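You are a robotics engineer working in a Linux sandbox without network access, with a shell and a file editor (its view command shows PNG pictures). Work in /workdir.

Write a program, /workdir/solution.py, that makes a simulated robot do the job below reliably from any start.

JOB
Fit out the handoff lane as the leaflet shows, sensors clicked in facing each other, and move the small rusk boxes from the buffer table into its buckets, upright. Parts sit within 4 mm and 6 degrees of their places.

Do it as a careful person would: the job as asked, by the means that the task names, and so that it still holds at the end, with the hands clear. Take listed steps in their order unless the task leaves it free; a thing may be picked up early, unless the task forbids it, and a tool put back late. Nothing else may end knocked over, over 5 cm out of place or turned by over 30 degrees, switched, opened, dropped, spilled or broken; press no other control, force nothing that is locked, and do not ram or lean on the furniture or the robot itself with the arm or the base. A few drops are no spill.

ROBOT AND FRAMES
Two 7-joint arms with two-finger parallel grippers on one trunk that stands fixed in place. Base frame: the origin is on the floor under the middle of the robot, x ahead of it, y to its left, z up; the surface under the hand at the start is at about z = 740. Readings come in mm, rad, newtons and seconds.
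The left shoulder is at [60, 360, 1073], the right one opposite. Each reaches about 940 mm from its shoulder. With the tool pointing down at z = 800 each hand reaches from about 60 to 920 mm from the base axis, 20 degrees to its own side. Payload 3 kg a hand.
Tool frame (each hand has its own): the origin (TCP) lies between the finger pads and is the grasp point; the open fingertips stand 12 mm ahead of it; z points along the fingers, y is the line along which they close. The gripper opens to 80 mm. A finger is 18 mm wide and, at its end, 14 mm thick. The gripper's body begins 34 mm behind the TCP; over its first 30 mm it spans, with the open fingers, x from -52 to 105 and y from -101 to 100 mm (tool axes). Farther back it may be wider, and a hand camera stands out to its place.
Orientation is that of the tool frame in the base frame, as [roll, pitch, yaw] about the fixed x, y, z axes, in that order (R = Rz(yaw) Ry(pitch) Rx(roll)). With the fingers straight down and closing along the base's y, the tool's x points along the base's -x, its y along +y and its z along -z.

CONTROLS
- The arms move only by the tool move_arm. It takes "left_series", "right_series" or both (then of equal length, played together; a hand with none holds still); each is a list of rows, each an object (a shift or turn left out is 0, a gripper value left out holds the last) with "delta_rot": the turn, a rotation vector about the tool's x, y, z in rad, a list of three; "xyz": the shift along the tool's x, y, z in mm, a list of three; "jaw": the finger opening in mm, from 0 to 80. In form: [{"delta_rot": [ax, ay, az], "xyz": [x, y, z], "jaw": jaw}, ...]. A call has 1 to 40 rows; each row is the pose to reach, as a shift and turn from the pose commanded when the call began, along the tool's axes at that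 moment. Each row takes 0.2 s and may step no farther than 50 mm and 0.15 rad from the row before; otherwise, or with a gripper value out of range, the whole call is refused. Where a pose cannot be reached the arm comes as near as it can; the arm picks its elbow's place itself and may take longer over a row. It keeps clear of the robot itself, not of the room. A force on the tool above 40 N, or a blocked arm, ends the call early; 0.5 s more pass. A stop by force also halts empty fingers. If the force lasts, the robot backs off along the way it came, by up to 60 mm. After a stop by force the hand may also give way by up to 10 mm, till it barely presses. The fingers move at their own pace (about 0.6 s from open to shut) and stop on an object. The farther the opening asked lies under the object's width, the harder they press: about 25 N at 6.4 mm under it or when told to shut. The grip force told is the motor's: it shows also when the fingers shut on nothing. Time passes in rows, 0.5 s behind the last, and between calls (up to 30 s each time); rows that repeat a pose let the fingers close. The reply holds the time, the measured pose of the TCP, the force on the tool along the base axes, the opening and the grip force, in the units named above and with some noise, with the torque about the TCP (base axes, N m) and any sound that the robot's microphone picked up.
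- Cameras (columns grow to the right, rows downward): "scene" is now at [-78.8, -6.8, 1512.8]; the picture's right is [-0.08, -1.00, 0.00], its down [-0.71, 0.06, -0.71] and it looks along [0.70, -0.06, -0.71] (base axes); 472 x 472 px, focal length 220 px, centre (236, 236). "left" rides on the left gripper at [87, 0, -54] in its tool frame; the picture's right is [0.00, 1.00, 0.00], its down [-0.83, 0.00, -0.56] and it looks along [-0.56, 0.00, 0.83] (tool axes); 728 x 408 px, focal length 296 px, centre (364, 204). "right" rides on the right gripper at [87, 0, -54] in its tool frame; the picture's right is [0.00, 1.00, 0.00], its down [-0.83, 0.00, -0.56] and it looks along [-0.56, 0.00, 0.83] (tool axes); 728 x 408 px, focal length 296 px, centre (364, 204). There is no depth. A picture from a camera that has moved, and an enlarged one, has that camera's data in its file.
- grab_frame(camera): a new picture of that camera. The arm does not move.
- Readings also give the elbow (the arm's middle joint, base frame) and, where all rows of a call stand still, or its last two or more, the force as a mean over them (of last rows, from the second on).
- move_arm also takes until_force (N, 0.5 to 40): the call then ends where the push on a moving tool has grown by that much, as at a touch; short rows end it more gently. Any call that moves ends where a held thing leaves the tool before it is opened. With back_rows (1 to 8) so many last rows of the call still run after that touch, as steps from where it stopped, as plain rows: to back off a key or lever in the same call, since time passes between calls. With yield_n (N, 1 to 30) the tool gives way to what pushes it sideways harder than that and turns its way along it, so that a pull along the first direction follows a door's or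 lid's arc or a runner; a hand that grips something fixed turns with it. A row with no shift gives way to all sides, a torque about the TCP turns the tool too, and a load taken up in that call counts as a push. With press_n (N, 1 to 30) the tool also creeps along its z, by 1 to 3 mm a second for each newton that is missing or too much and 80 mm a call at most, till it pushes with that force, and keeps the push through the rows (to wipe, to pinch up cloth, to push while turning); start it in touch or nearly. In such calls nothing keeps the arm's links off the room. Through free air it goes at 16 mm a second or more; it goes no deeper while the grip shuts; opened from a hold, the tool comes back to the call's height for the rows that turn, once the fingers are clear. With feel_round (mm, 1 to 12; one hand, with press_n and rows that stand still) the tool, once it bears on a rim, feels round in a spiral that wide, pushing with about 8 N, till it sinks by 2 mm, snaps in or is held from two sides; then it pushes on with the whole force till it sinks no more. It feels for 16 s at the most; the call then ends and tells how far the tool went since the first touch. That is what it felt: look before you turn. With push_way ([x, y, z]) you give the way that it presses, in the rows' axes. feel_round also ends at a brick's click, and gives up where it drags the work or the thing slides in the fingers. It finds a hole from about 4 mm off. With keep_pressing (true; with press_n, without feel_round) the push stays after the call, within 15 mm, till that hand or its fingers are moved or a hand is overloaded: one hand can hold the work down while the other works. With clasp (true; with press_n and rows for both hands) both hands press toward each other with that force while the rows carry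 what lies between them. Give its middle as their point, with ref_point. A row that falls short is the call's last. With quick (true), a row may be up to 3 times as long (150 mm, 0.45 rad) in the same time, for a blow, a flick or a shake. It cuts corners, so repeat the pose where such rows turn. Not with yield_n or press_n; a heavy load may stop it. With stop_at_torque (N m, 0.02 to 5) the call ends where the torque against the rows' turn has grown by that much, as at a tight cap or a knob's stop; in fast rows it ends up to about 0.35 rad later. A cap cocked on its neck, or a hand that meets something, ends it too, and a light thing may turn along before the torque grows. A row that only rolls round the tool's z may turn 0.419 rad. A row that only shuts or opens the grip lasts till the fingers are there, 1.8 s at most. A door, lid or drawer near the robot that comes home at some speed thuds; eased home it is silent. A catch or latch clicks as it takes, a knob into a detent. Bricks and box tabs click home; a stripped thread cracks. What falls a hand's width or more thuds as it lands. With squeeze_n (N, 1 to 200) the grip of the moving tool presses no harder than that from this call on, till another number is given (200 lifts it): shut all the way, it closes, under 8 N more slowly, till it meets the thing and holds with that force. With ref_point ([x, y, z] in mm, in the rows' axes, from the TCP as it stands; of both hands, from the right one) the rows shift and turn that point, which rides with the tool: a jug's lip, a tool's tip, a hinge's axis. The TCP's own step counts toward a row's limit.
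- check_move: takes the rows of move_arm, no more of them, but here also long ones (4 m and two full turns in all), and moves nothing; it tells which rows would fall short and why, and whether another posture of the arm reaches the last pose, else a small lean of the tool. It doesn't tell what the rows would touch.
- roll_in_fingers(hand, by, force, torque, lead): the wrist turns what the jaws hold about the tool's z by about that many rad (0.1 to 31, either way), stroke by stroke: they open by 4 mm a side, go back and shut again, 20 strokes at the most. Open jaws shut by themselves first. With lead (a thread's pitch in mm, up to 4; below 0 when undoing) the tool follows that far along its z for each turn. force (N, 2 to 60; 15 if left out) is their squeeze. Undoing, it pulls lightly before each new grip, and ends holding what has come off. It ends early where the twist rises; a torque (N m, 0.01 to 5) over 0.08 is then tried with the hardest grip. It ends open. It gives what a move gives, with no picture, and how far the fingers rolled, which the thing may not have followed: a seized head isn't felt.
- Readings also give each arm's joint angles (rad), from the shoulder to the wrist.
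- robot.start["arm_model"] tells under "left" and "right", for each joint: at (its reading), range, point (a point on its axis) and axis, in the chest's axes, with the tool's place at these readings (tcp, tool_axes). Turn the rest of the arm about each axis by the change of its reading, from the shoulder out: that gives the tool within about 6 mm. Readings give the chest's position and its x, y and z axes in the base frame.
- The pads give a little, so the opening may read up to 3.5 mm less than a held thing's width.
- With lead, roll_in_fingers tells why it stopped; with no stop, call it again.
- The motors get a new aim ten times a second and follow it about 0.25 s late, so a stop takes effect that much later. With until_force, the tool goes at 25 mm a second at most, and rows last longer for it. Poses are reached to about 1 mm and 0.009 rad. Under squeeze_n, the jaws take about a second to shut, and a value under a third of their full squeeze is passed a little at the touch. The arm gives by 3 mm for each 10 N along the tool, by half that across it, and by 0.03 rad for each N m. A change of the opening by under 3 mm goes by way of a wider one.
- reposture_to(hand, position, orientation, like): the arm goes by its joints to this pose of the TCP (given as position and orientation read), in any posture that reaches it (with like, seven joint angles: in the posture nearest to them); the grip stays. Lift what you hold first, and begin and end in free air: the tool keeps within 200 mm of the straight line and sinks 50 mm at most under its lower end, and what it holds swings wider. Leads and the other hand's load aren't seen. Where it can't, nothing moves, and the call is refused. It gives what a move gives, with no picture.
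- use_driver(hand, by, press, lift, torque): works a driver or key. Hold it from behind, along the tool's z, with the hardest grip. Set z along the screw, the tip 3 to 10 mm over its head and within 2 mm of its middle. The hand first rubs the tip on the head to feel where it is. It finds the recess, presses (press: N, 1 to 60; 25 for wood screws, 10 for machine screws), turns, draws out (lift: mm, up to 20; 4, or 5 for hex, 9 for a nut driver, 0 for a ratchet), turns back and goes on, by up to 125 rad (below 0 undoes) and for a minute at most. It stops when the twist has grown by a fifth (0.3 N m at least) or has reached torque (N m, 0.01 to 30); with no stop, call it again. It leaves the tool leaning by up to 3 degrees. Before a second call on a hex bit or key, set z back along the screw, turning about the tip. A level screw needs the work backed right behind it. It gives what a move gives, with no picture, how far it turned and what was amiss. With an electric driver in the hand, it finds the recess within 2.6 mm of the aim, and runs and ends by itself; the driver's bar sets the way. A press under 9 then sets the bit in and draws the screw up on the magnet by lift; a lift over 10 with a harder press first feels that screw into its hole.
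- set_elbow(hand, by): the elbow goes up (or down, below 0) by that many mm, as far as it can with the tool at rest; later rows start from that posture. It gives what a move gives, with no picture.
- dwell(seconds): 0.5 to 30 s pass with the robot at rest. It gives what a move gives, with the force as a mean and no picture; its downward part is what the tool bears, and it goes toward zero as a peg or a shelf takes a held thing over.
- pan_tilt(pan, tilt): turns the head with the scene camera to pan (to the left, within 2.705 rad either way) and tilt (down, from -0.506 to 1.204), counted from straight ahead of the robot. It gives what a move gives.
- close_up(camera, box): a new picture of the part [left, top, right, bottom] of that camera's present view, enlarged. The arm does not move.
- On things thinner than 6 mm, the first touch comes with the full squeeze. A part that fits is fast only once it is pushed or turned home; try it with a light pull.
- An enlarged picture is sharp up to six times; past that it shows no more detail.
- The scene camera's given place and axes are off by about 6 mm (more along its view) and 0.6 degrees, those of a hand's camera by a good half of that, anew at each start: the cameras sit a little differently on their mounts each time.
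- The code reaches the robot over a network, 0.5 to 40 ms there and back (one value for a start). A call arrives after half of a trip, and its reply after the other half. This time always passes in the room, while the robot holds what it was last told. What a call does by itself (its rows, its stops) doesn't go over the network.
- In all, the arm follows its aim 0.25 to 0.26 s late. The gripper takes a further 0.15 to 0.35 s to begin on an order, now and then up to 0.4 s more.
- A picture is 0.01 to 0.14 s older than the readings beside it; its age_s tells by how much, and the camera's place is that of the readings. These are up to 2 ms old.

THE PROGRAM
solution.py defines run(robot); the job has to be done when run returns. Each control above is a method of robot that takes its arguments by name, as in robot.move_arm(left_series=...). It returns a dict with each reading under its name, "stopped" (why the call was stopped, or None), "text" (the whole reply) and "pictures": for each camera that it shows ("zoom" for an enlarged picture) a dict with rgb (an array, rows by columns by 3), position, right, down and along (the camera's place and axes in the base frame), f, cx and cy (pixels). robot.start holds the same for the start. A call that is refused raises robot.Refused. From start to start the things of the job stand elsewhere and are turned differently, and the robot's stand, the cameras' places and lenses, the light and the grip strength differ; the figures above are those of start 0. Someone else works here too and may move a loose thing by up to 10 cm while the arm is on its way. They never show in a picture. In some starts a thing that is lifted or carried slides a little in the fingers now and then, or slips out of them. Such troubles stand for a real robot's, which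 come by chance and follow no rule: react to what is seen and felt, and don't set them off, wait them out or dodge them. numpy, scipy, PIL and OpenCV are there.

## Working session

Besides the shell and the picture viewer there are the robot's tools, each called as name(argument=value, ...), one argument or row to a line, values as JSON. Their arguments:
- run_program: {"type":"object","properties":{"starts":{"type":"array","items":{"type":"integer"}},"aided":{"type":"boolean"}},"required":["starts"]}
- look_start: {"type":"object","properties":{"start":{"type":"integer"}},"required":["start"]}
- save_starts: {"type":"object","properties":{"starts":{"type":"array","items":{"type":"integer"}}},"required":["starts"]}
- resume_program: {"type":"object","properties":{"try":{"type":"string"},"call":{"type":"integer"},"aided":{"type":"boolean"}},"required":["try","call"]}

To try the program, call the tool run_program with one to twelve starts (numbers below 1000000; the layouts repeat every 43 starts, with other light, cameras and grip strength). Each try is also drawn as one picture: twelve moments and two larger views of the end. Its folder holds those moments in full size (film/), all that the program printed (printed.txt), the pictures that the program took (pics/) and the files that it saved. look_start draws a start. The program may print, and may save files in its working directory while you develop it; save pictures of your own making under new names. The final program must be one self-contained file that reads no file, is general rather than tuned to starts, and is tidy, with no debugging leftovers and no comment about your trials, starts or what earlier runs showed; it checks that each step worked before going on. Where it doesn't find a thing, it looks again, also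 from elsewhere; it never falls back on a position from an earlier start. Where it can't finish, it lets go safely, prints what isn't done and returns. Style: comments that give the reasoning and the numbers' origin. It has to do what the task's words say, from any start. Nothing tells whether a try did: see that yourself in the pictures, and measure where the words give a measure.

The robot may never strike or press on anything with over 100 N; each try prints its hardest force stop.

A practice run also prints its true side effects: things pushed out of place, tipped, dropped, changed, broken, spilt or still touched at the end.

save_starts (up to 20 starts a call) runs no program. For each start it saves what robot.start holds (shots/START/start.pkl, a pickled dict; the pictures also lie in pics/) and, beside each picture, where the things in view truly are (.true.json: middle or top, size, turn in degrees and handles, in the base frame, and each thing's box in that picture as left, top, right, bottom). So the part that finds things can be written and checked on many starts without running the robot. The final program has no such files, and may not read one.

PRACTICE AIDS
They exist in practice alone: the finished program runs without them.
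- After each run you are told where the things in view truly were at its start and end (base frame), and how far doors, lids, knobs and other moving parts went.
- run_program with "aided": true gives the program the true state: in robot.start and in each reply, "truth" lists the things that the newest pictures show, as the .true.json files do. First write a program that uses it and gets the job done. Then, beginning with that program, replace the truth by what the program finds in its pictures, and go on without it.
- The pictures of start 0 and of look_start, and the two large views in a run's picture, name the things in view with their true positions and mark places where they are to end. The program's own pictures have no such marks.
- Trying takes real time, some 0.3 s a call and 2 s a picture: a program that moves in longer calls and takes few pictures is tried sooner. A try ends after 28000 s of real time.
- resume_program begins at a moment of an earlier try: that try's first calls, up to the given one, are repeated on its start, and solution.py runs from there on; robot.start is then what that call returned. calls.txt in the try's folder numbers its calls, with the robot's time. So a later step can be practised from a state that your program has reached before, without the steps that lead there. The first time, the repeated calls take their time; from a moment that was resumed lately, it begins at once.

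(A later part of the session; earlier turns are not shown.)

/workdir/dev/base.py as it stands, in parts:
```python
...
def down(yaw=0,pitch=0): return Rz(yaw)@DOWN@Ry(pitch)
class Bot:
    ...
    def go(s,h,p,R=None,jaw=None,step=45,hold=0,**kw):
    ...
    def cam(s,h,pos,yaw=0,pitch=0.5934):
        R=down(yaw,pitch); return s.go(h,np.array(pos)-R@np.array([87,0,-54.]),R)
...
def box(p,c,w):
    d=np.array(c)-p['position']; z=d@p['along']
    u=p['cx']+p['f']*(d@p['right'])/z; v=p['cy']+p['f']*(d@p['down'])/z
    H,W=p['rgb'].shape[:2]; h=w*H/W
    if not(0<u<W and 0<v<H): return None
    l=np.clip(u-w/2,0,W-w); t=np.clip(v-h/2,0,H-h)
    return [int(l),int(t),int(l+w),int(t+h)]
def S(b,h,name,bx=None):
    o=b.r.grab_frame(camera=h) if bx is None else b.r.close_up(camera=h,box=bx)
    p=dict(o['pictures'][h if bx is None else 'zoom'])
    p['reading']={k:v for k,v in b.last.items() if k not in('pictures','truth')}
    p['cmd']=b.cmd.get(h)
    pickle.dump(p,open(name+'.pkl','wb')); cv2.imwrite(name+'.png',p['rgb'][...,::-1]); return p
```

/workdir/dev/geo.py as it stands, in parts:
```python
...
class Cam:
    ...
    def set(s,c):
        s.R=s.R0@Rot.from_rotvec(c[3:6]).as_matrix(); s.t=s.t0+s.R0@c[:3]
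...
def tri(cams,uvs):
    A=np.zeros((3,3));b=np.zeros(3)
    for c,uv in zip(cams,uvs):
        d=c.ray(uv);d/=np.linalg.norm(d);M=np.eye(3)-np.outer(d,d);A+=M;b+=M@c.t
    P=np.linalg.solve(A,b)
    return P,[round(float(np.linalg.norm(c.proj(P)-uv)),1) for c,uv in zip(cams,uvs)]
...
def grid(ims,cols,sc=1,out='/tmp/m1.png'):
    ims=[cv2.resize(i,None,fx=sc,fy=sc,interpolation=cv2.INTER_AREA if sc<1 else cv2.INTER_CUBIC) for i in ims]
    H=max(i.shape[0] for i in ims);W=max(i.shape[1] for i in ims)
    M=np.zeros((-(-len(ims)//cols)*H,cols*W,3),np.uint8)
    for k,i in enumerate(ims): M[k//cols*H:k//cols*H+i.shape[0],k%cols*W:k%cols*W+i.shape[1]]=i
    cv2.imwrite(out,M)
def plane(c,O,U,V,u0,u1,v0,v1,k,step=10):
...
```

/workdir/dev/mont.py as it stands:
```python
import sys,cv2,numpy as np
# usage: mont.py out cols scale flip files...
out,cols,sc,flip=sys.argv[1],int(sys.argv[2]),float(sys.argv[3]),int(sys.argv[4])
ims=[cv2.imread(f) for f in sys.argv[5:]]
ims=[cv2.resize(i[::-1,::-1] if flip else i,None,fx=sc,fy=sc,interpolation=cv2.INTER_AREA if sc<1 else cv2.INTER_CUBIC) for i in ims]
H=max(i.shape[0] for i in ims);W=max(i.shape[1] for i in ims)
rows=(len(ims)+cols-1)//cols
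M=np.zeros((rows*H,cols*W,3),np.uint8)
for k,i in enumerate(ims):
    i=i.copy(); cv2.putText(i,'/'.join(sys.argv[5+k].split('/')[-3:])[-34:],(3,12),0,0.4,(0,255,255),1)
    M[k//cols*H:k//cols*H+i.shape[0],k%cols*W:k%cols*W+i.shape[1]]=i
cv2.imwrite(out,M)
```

View /tmp/m1.png

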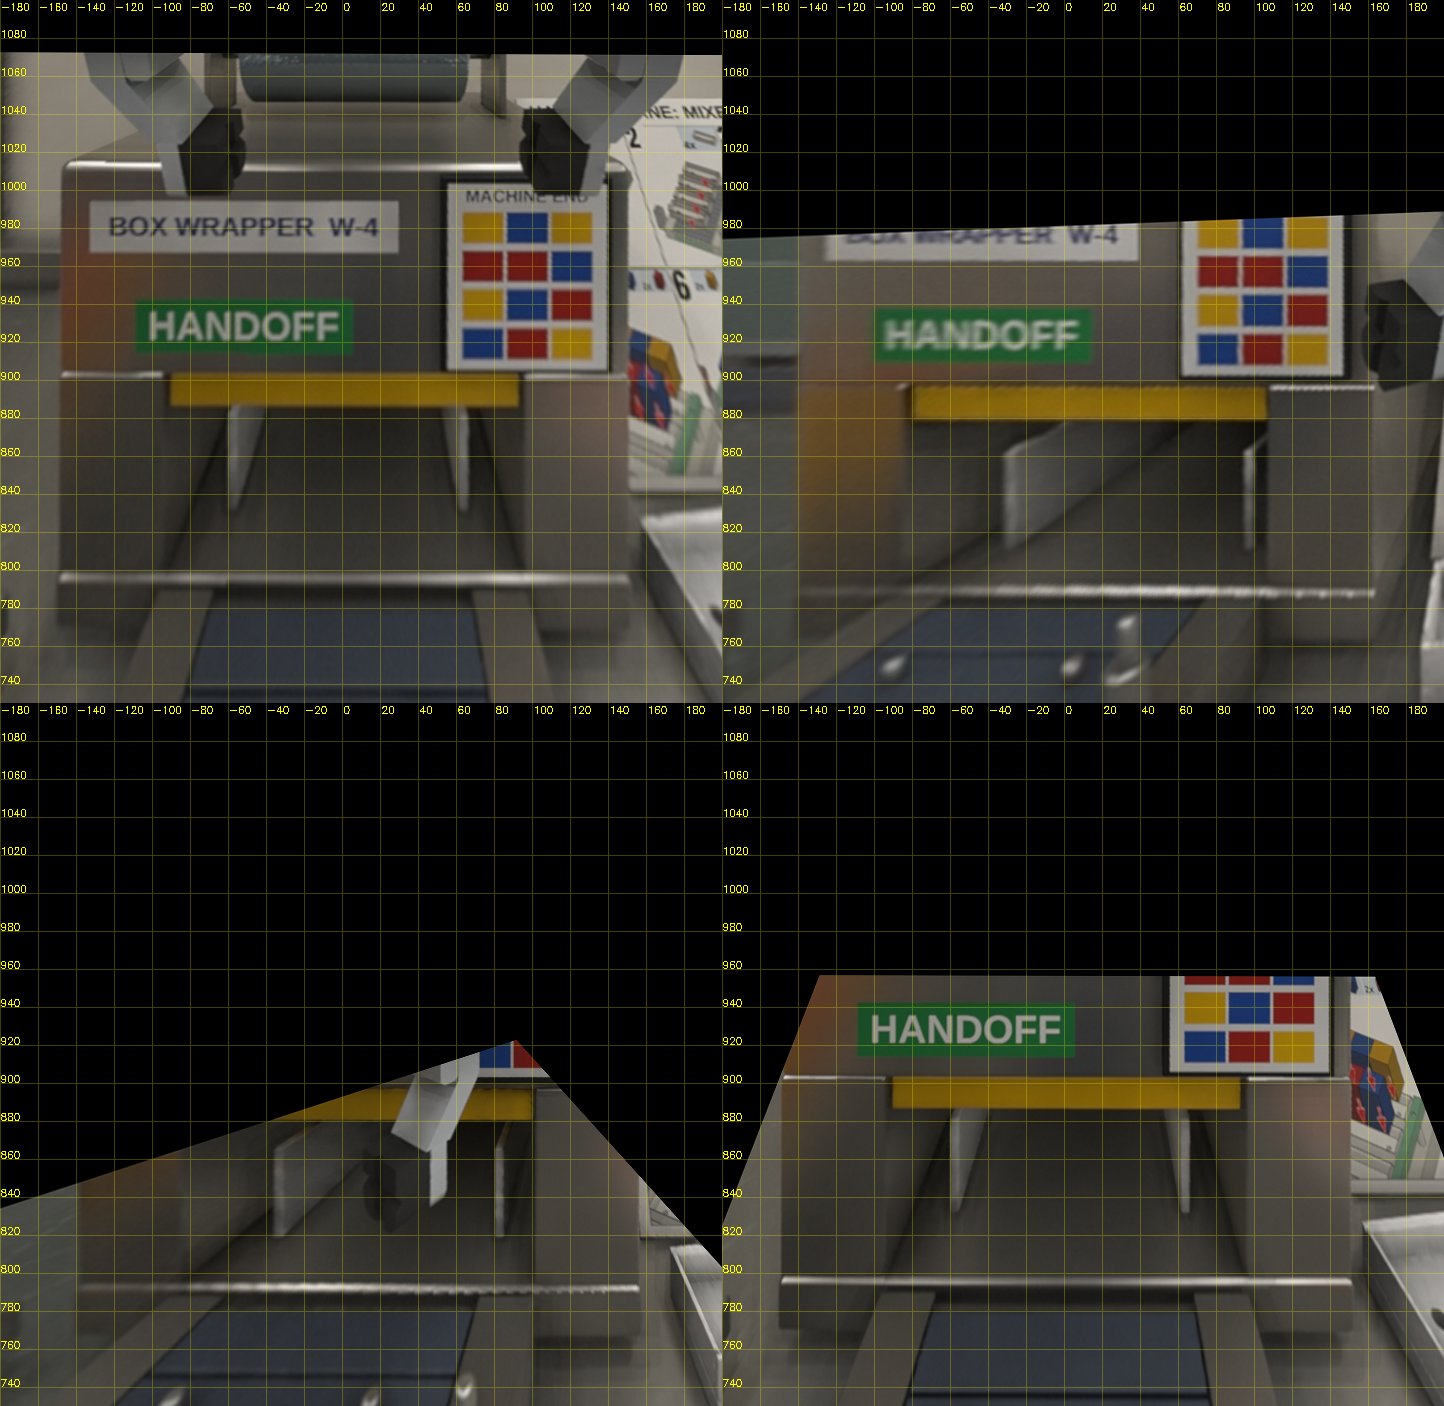

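View /tmp/m2.png

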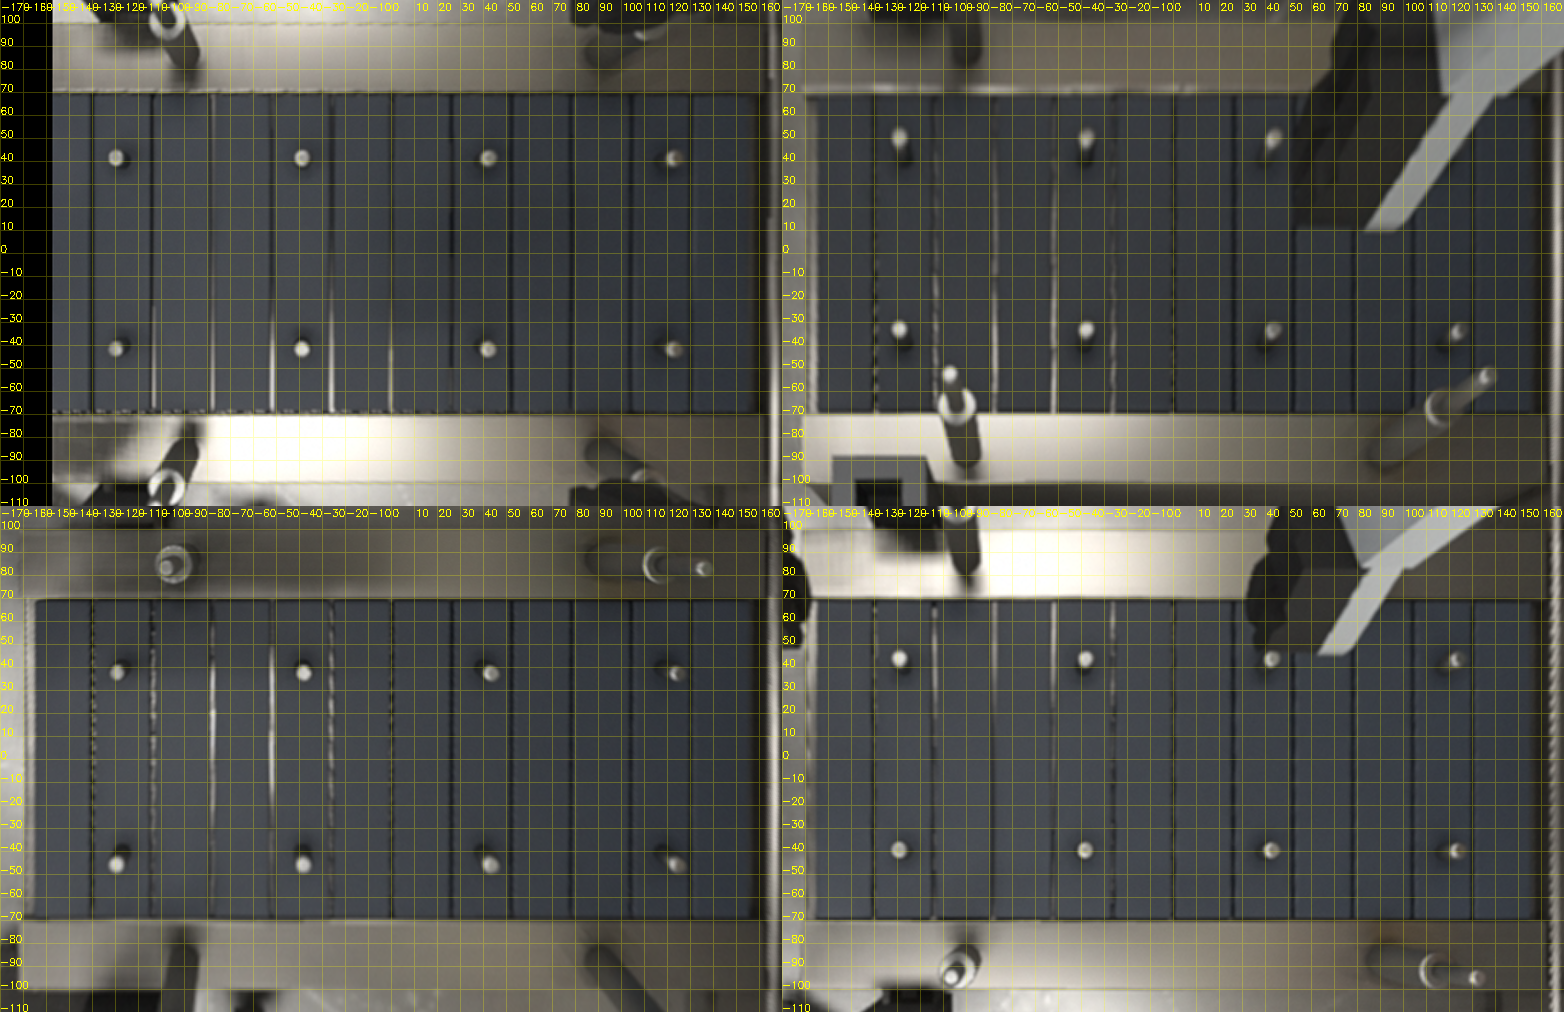

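```bash
cd /workdir; cat dev/base.py > solution.py; cat >> solution.py <<'EOF'
def run(robot):
    b=Bot(robot)
    b.go('right',[450,-150,1000],down())
    b.go('left',[450,300,1100],down(-np.pi/2))
    b.cam('left',[450,300,1080],-np.pi/2,-0.85)
    k=0
    for yaw,pit,jaw in [(0,0,80),(np.pi/2,0,80),(np.pi/2,0,0),(np.pi/2,0,40),(np.pi/2,-1.4,40),(0,-0.7,40),(-np.pi/2,0,40),(-np.pi*0.9,0,40)]:
        b.go('right',[450,-130,1000],down(yaw,pit),jaw=jaw,hold=4)
        p=S(b,'left','g%d'%k); S(b,'left','g%dz'%k,box(p,[450,-130,1030],240)); 
        S(b,'right','h%d'%k)
        k+=1
    b.go('right',[450,-130,1000],down(0,0),jaw=80)
    b.go('left',[450,300,1100],down(-np.pi/2))
    b.cam('right',[650,-350,1000],0,-0.4); p=S(b,'right','e0');S(b,'right','e0z',box(p,[930,-450,800],200))
    b.cam('right',[680,-550,1000],0.6,-0.4); p=S(b,'right','e1');S(b,'right','e1z',box(p,[930,-450,800],200))
    b.cam('right',[700,-600,1050],1.4,-0.2); S(b,'right','e2')
    b.cam('right',[700,-330,950],0,0); p=S(b,'right','e3');S(b,'right','e3z',box(p,[830,-390,750],200));S(b,'right','e3y',box(p,[755,-195,775],140))
    b.cam('right',[500,-330,900],0.6,-0.4); p=S(b,'right','e4');S(b,'right','e4z',box(p,[595,-165,765],140));S(b,'right','e4y',box(p,[755,-195,765],130))
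EOF
```

```text
(no output)
```

run_program(
  starts=[0],
)

```text
start 0: the program ran to its end; ended at 42 s after 53 calls; force stops 0; side effects: none; picture: runs/007_start0/film.png
truly, at the start (base frame, mm): lane bucket middle [649.0, -264.0, 756.0], turned 75.0 degrees; lane bucket middle [464.0, -180.0, 756.0], turned 56.0 degrees; lane bucket middle [563.0, -510.0, 756.0], turned -156.0 degrees; lane bucket middle [840.0, -252.0, 756.0], turned 95.0 degrees; guide rail middle [622.0, -387.0, 750.0], turned -93.0 degrees; guide rail middle [645.0, -430.0, 750.0], turned -89.0 degrees; small rusk box middle [782.0, 330.0, 817.0], turned -91.0 degrees; small rusk box middle [532.0, 396.0, 817.0], turned 149.0 degrees; small rusk box middle [609.0, 384.0, 817.0], turned -96.0 degrees; small rusk box middle [631.0, 233.0, 817.0], turned 43.0 degrees; small rusk box middle [776.0, 397.0, 817.0], turned -91.0 degrees; small rusk box middle [707.0, 245.0, 817.0], turned -92.0 degrees; small rusk box middle [628.0, 309.0, 817.0], turned -93.0 degrees; small rusk box middle [706.0, 322.0, 817.0], turned 42.0 degrees; small rusk box middle [538.0, 295.0, 817.0], turned -67.0 degrees; small rusk box middle [706.0, 392.0, 817.0], turned -87.0 degrees
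truly, at the end (base frame, mm): lane bucket middle [649.0, -264.0, 756.0], turned 75.0 degrees; lane bucket middle [464.0, -180.0, 756.0], turned 56.0 degrees; lane bucket middle [563.0, -510.0, 756.0], turned -156.0 degrees; lane bucket middle [840.0, -252.0, 756.0], turned 95.0 degrees; guide rail middle [622.0, -387.0, 750.0], turned -93.0 degrees; guide rail middle [645.0, -430.0, 750.0], turned -89.0 degrees; small rusk box middle [782.0, 330.0, 817.0], turned -91.0 degrees; small rusk box middle [532.0, 396.0, 817.0], turned 149.0 degrees; small rusk box middle [609.0, 384.0, 817.0], turned -96.0 degrees; small rusk box middle [631.0, 233.0, 817.0], turned 43.0 degrees; small rusk box middle [776.0, 397.0, 817.0], turned -91.0 degrees; small rusk box middle [707.0, 245.0, 817.0], turned -92.0 degrees; small rusk box middle [628.0, 309.0, 817.0], turned -93.0 degrees; small rusk box middle [706.0, 322.0, 817.0], turned 42.0 degrees; small rusk box middle [538.0, 295.0, 817.0], turned -67.0 degrees; small rusk box middle [706.0, 392.0, 817.0], turned -87.0 degrees
short 356.616424577846 ['right hand out of reach, approached as far as the arm can: row 2 (row 2: joint 5, 6 at its end (1 is at the shoulder); short by 32.0 mm and 0.017 rad)']
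short 355.28745619223423 ['right hand out of reach, approached as far as the arm can: row 3 (row 3: joint 3, 5, 6 at its end (1 is at the shoulder); short by 10.0 mm and 0.017 rad)']
short 331.14508627475664 ['right hand out of reach, approached as far as the arm can: row 1 (row 1: joint 3, 5, 6 at its end (1 is at the shoulder); short by 34.0 mm and 0.07 rad)']
short 267.5752230682057 ['right hand out of reach, approached as far as the arm can: row 1 (row 1: joint 3, 5, 6 at its end (1 is at the shoulder); short by 24.0 mm and 0.105 rad)']
short 120.81048003493517 ['right hand out of reach, approached as far as the arm can: row 1 (row 1: joint 3, 5 at its end (1 is at the shoulder); short by 23.0 mm and 0.105 rad)']
```

```bash
cd /workdir; d=$(ls -d runs/*|tail -1); python3 dev/mont.py /tmp/m1.png 3 0.72 1 $d/g?.png $d/h[0237].png;  python3 dev/mont.py /tmp/m2.png 3 0.72 1 $d/e*.png
```

```text
(no output)
```

View /tmp/m1.png

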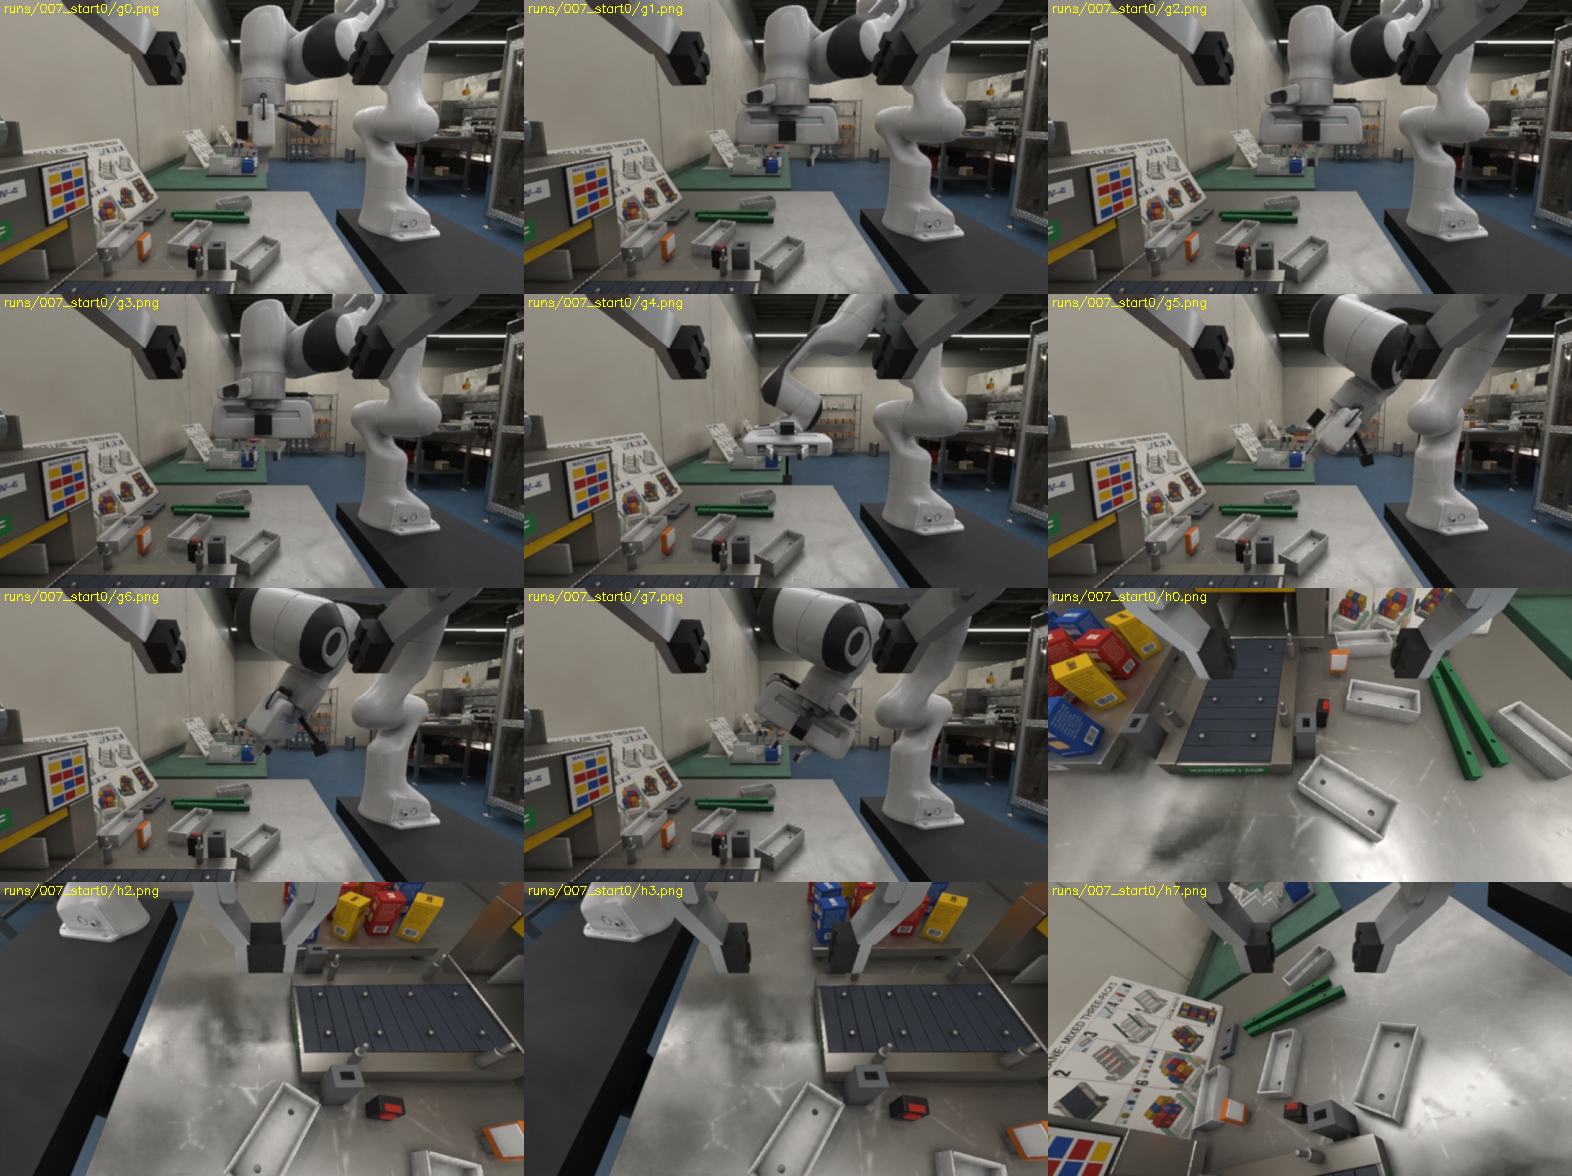

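View /tmp/m2.png

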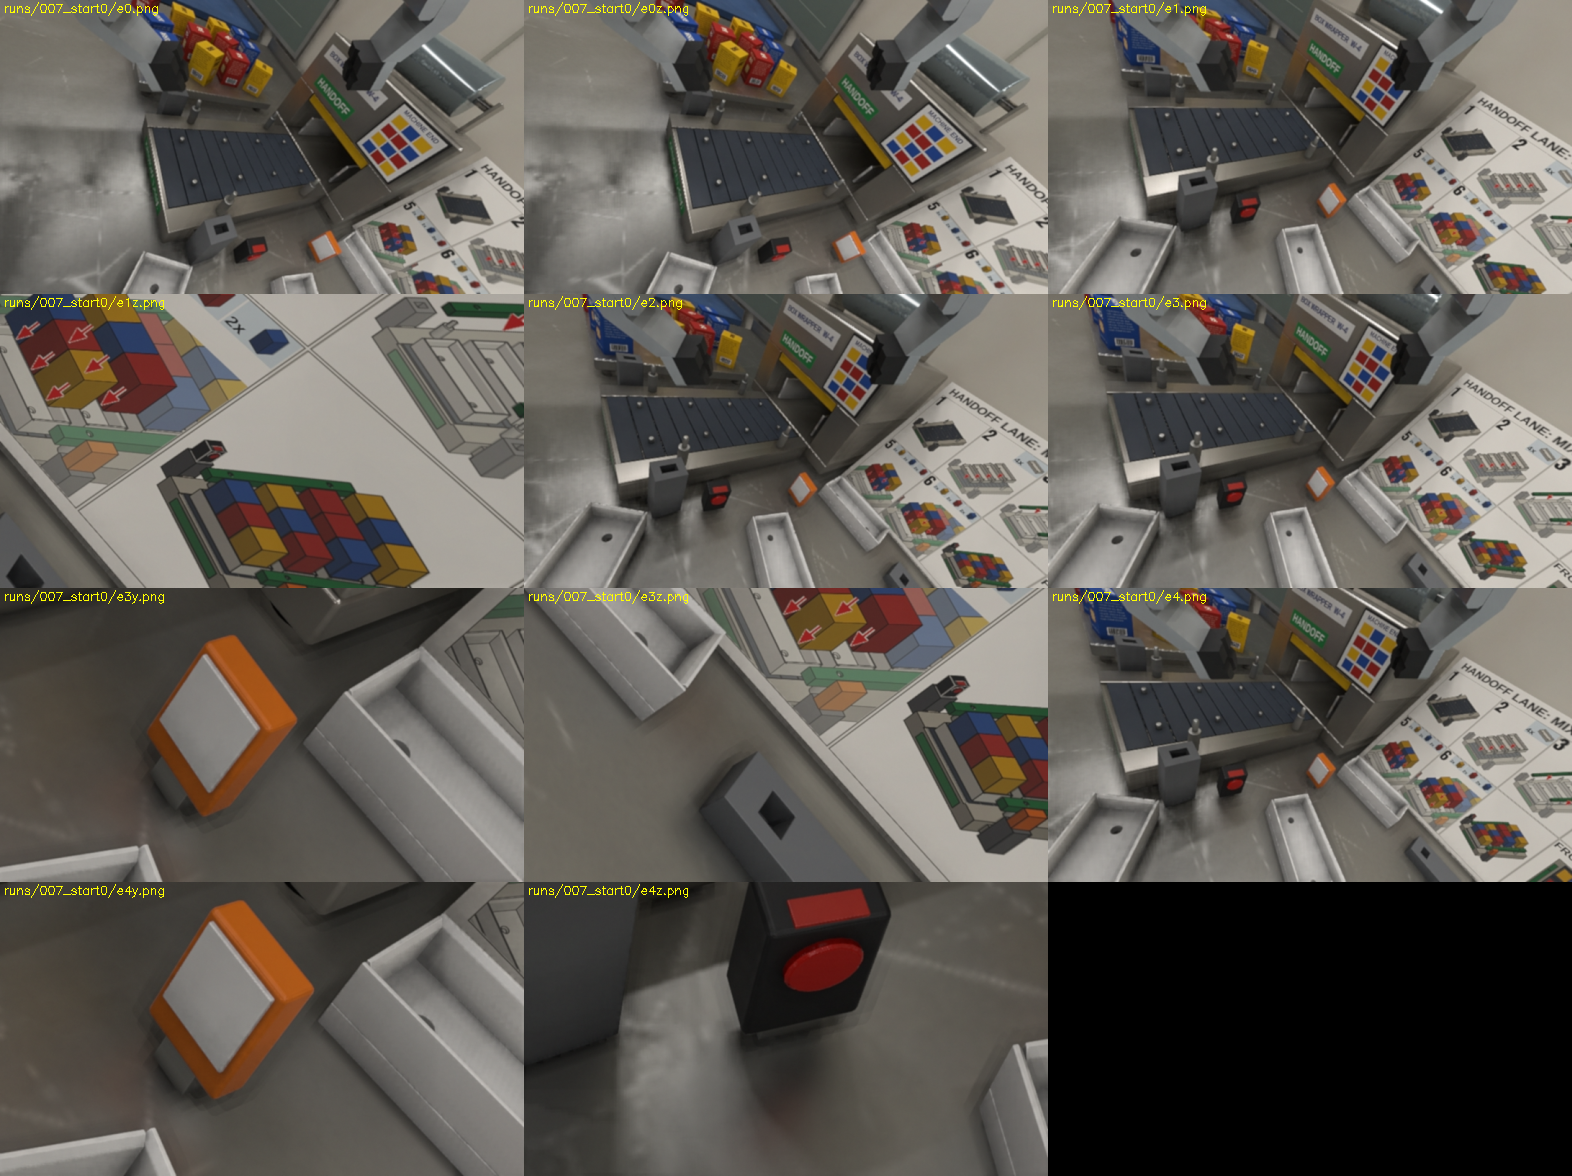

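```bash
cd /workdir; cat > dev/m5.py <<'EOF'
import sys,glob; sys.path.insert(0,'dev')
from geo import *
np.set_printoptions(suppress=True,precision=2,linewidth=200)
d='runs/007_start0/'
def G(n,ax,box,k,off=0):
    c=Cam(d+n+'.pkl'); r=c.p['reading']; R=Rot.from_euler('xyz',r['right_orientation']).as_matrix(); print(r['right_joint angles'],r['right_grip_width'])
    return plane(c,r['right_position']+R[:,1-ax]*off,R[:,ax],-R[:,2],*box,k,10)
grid([G('g0z',0,(-80,130,-25,130),3.7),G('g1z',1,(-105,105,-25,130),3.7),G('g2z',1,(-105,105,-25,130),3.7),G('g3z',1,(-105,105,-25,130),3.7)],2,1,'/tmp/m1.png')
grid([G('g0',0,(-100,300,-25,330),2),G('g1',1,(-120,280,-25,330),2),G('g4z',1,(-105,105,-25,130),3.7),G('g5z',0,(-80,130,-25,130),3.7)],2,1,'/tmp/m2.png')
EOF
python3 dev/m5.py
```

```text
[0.293, -0.192, 0.237, 2.478, 0.059, 0.85, 0.485] 80.2
[0.433, -0.187, 0.098, 2.477, 0.024, 0.853, -1.058] 80.2
[0.433, -0.187, 0.098, 2.477, 0.024, 0.853, -1.058] 0.0
[0.433, -0.187, 0.098, 2.477, 0.024, 0.853, -1.058] 39.9
[0.293, -0.192, 0.237, 2.478, 0.059, 0.85, 0.485] 80.2
[0.433, -0.187, 0.098, 2.477, 0.024, 0.853, -1.058] 80.2
[0.572, -0.037, -0.459, 2.62, 1.571, 1.349, -2.574] 39.9
[-0.833, -0.398, 1.531, 2.314, 2.876, -0.333, -2.112] 39.9
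```

View /tmp/m1.png

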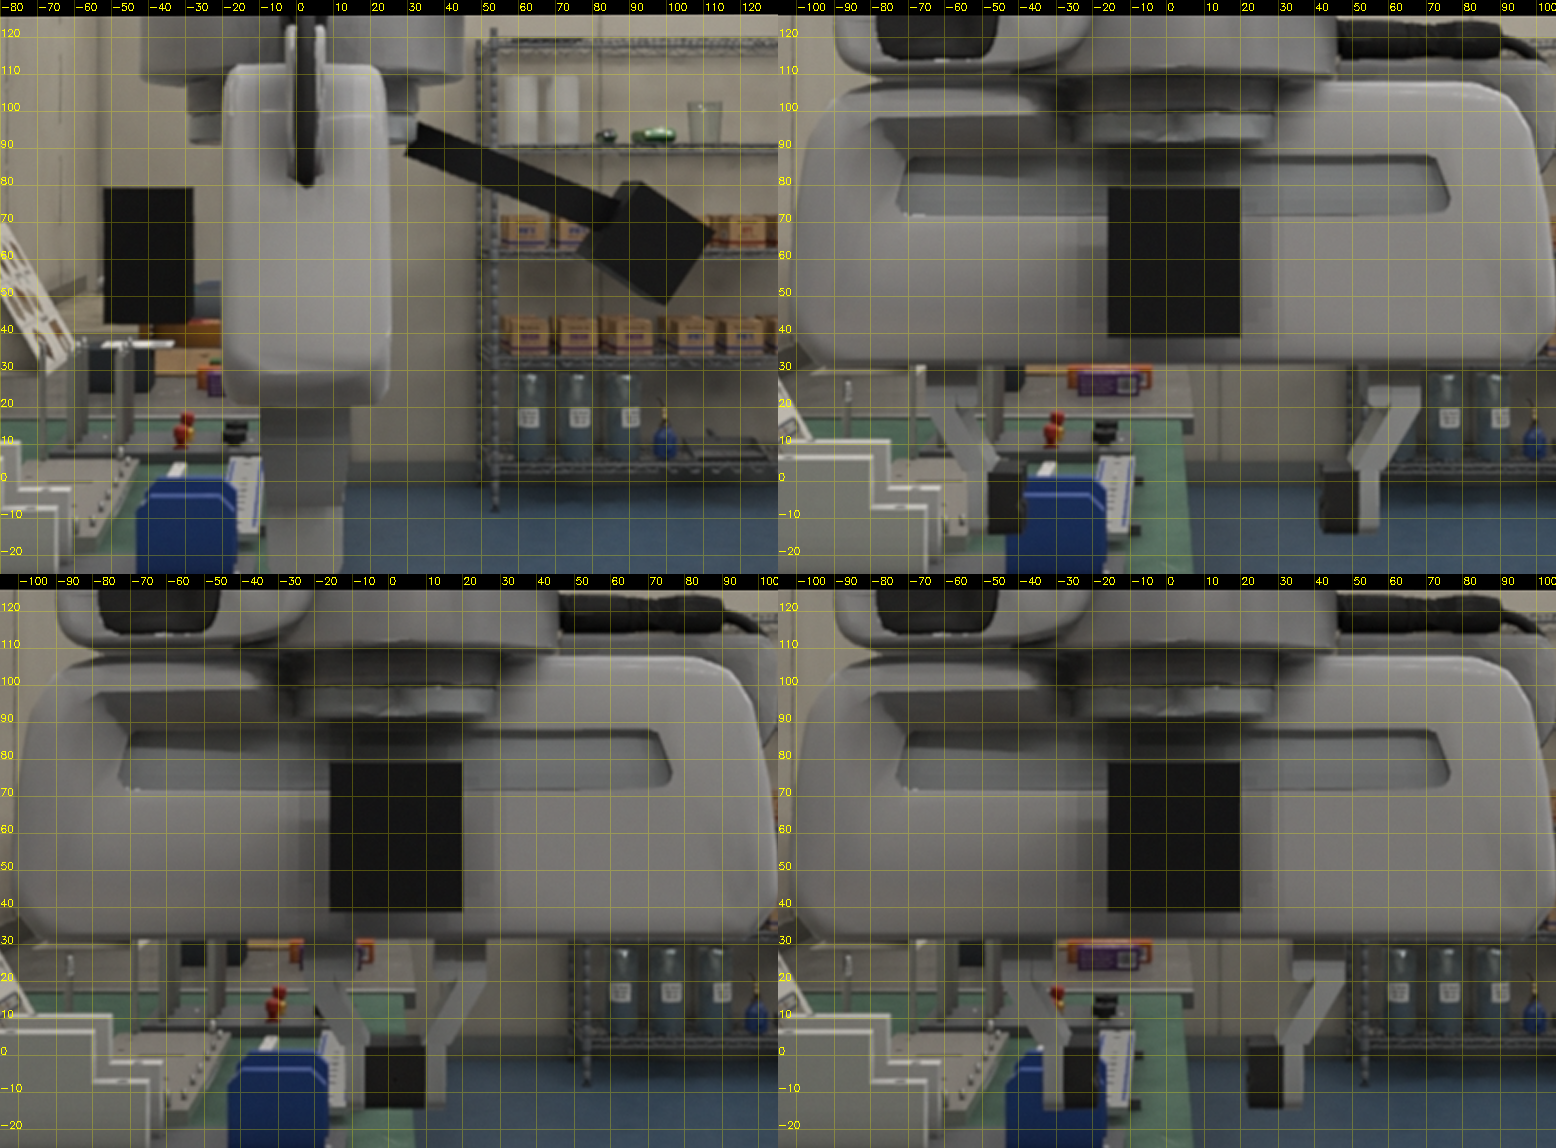

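View /tmp/m2.png

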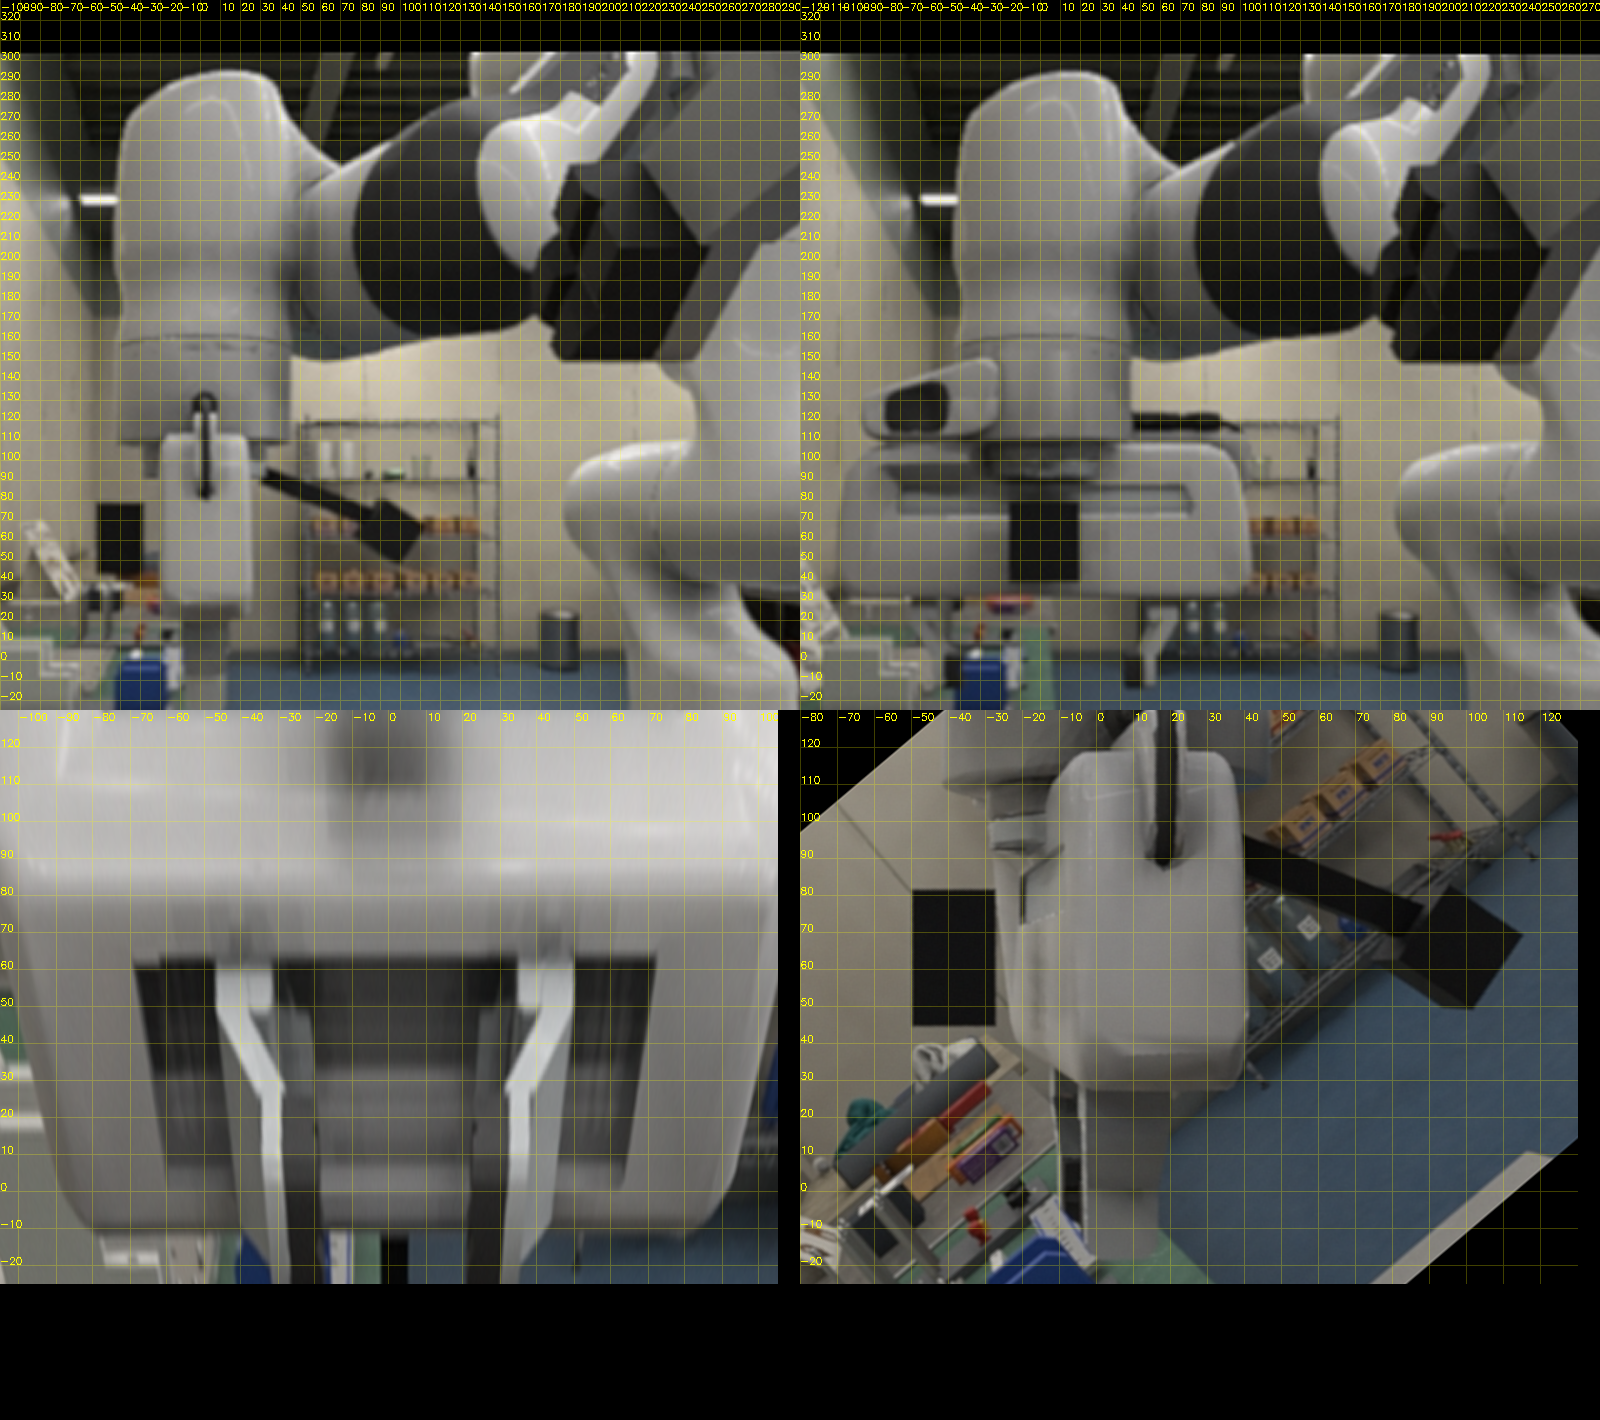

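```bash
cd /workdir; cat > dev/m6.py <<'EOF'
import sys,glob; sys.path.insert(0,'dev')
from geo import *
np.set_printoptions(suppress=True,precision=2,linewidth=200)
corr=np.load('/tmp/corr1.npy')
def C(n,d=6):
    c=Cam('runs/%03d_start0/'%d+n+'.pkl'); c.t0=c.t0-[-0.7,1.2,-1.1]; c.set(corr); return c
L=np.array([664.7,0.3,0])
k=1/0.72
def T(*a):
    P,e=tri([C(n) for n,_,_,_,_ in a],[np.array([(u-524*i)*k,(v-294*j)*k]) for n,u,v,i,j in a]); print(P.round(1),e); return P
if __name__=='__main__':
  print('eye mark')
  T(('v1eye',240,113,0,0),('v2eye',794,229,1,0),('v4eye',1289,166,2,0),('v5eye',294,503,0,1),('v6eye',779,524,1,1))
  T(('v1eye',283,218,0,0),('v2eye',686,257,1,0),('v4eye',1361,153,2,0),('v5eye',289,584,0,1),('v6eye',686,509,1,1))
  T(('v1eye',285,119,0,0),('v2eye',786,274,1,0),('v4eye',1291,147,2,0),('v5eye',329,525,0,1),('v6eye',757,551,1,1))
  print('ref plate')
  T(('v1ref',1190,376,2,1),('v2ref',312,710,0,2),('v5ref',1264,736,2,2))
  T(('v1ref',1340,379,2,1),('v5ref',1394,775,2,2))
  T(('v1ref',1443,306,2,1),('v5ref',1443,669,2,2))
  T(('v2ref',446,708,0,2),('v5ref',1329,631,2,2))
  # leaflet plane by SIFT
  s=cv2.SIFT_create(); pts=[]
  cs=[C('a0',4),C('a1',4),C('a1',3),C('a0',3),C('e1',7),C('e3',7),C('v7',5),C('v8',5),C('e0',7),C('v6',5),C('v8z',5)]
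  F=[s.detectAndCompute(cv2.resize(cv2.cvtColor(c.rgb,cv2.COLOR_RGB2GRAY),None,fx=2,fy=2),None) for c in cs]
  for i in range(len(cs)):
    for j in range(i):
      if np.linalg.norm(cs[i].t-cs[j].t)<60: continue
      for m,n in cv2.BFMatcher().knnMatch(F[i][1],F[j][1],k=2):
        if m.distance<0.75*n.distance:
          P,e=tri([cs[i],cs[j]],[(np.array(F[i][0][m.queryIdx].pt)-0.5)/2,(np.array(F[j][0][m.trainIdx].pt)-0.5)/2])
          if max(e)<0.8: pts.append(P-L)
  pts=np.array(pts)
  q=pts[(pts[:,1]<-170)&(pts[:,1]>-600)&(pts[:,0]>190)&(pts[:,0]<420)&(pts[:,2]>760)]
  r=least_squares(lambda x:x[0]+x[1]*(q[:,2]-740)+x[2]*(q[:,1]+350)-q[:,0],[210,.5,0],loss='cauchy'); print('leaflet',len(q),r.x.round(4).tolist(),np.median(abs(r.fun)))
  q=pts[(abs(pts[:,1])<150)&(pts[:,0]>140)&(pts[:,0]<200)&(pts[:,2]>900)]
  print(q[np.argsort(q[:,1])][::3])
  a=np.arctan(r.x[1])
  grid([plane(c,L+[r.x[0],0,740],[0,-1,0],[np.sin(a),0,np.cos(a)],120,600,-10,330,1.7,20) for c in (cs[0],cs[2])]+[plane(c,L+[0,0,755],[0,-1,0],[1,0,0],250,500,100,280,3.2,10) for c in (C('a1z',3),C('r0'))],2,1,'/tmp/m1.png')
EOF
python3 dev/m6.py
```

```text
eye mark
[ 592.1 -155.4  797.9] [3.2, 1.2, 1.5, 2.3, 1.2]
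[ 610.8 -150.7  797.9] [1.0, 1.1, 1.2, 1.5, 1.2]
[ 593.3 -147.8  798.1] [1.3, 1.1, 1.4, 1.1, 0.7]
ref plate
[ 731.5 -200.7  800.1] [1.8, 1.7, 1.7]
[ 732.3 -170.7  800. ] [2.3, 1.7]
[ 731.8 -171.4  765. ] [1.2, 0.9]
[ 730.4 -200.7  765.3] [1.6, 1.1]
leaflet 3321 [233.3606, 0.5736, -0.0035] 1.1583190938163739
[[ 160.   -139.52  905.51]
 [ 158.47 -133.15  951.77]
 [ 163.13 -117.27  929.28]
 [ 164.75 -116.49  928.62]
 [ 166.15 -110.4   923.16]
 [ 179.18 -108.2   946.18]
 [ 155.76 -105.64  916.18]
 [ 160.15 -103.14  914.52]
 [ 154.92 -102.77  937.31]
 [ 156.06 -102.38  937.07]
 [ 186.13  -95.59  944.38]
 [ 163.47  -92.88  929.9 ]
 [ 164.82  -92.43  929.63]
 [ 163.18  -92.2   949.84]
 [ 165.62  -92.03  938.86]
 [ 162.1   -91.49  998.83]
 [ 161.01  -88.43  903.6 ]
 [ 162.03  -87.87  966.55]
 [ 163.06  -87.58  924.34]
 [ 161.06  -83.38  908.81]
 [ 162.51  -74.36  914.44]
 [ 164.06  -73.95  914.  ]
 [ 163.01  -69.42  993.87]
 [ 165.34  -67.61  933.97]
 [ 161.19  -61.5   905.63]
 [ 163.96  -60.89  905.11]
 [ 167.86  -58.88  943.56]
 [ 162.7   -23.81  984.95]
 [ 166.03  -15.79  978.77]
 [ 166.2    -9.12  977.92]
 [ 163.47    5.43  920.39]
 [ 165.72    6.49  919.69]
 [ 165.34    7.66  916.  ]
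 [ 163.96   12.23  915.58]
 [ 165.48   12.99  914.95]
 [ 165.89   13.12  914.5 ]
 [ 171.45   13.48  921.59]
 [ 163.05   16.39  924.32]
 [ 176.71   16.95  916.11]
 [ 165.42   23.87  919.37]
 [ 164.32   24.74  915.13]
 [ 165.59   28.53  931.17]
 [ 164.08   35.98  921.56]
 [ 165.93   37.11  914.45]
 [ 165.32   37.41  920.91]
 [ 166.18   37.88  920.75]
 [ 176.44   39.92  927.77]
 [ 170.6    43.    919.33]
 [ 174.2    45.88  911.6 ]
 [ 168.62   51.34  910.22]
 [ 166.31   54.21  919.7 ]
 [ 171.86   62.73  924.97]
 [ 165.69   65.76  915.68]
 [ 173.26   72.63  929.39]
 [ 166.47   74.01  925.72]
 [ 163.78   82.85  926.86]
 [ 164.27   90.46  924.04]
 [ 165.05   90.91  924.16]
 [ 163.63   93.13  927.55]
 [ 166.76   96.49  926.49]
 [ 163.95   99.39  917.75]
 [ 166.17  100.96  917.01]
 [ 166.    102.63  921.08]
 [ 164.33  104.02  927.11]
 [ 164.15  104.81  915.87]
 [ 166.26  106.12  926.36]
 [ 166.37  106.4   915.17]
 [ 172.89  115.19  912.55]]
```

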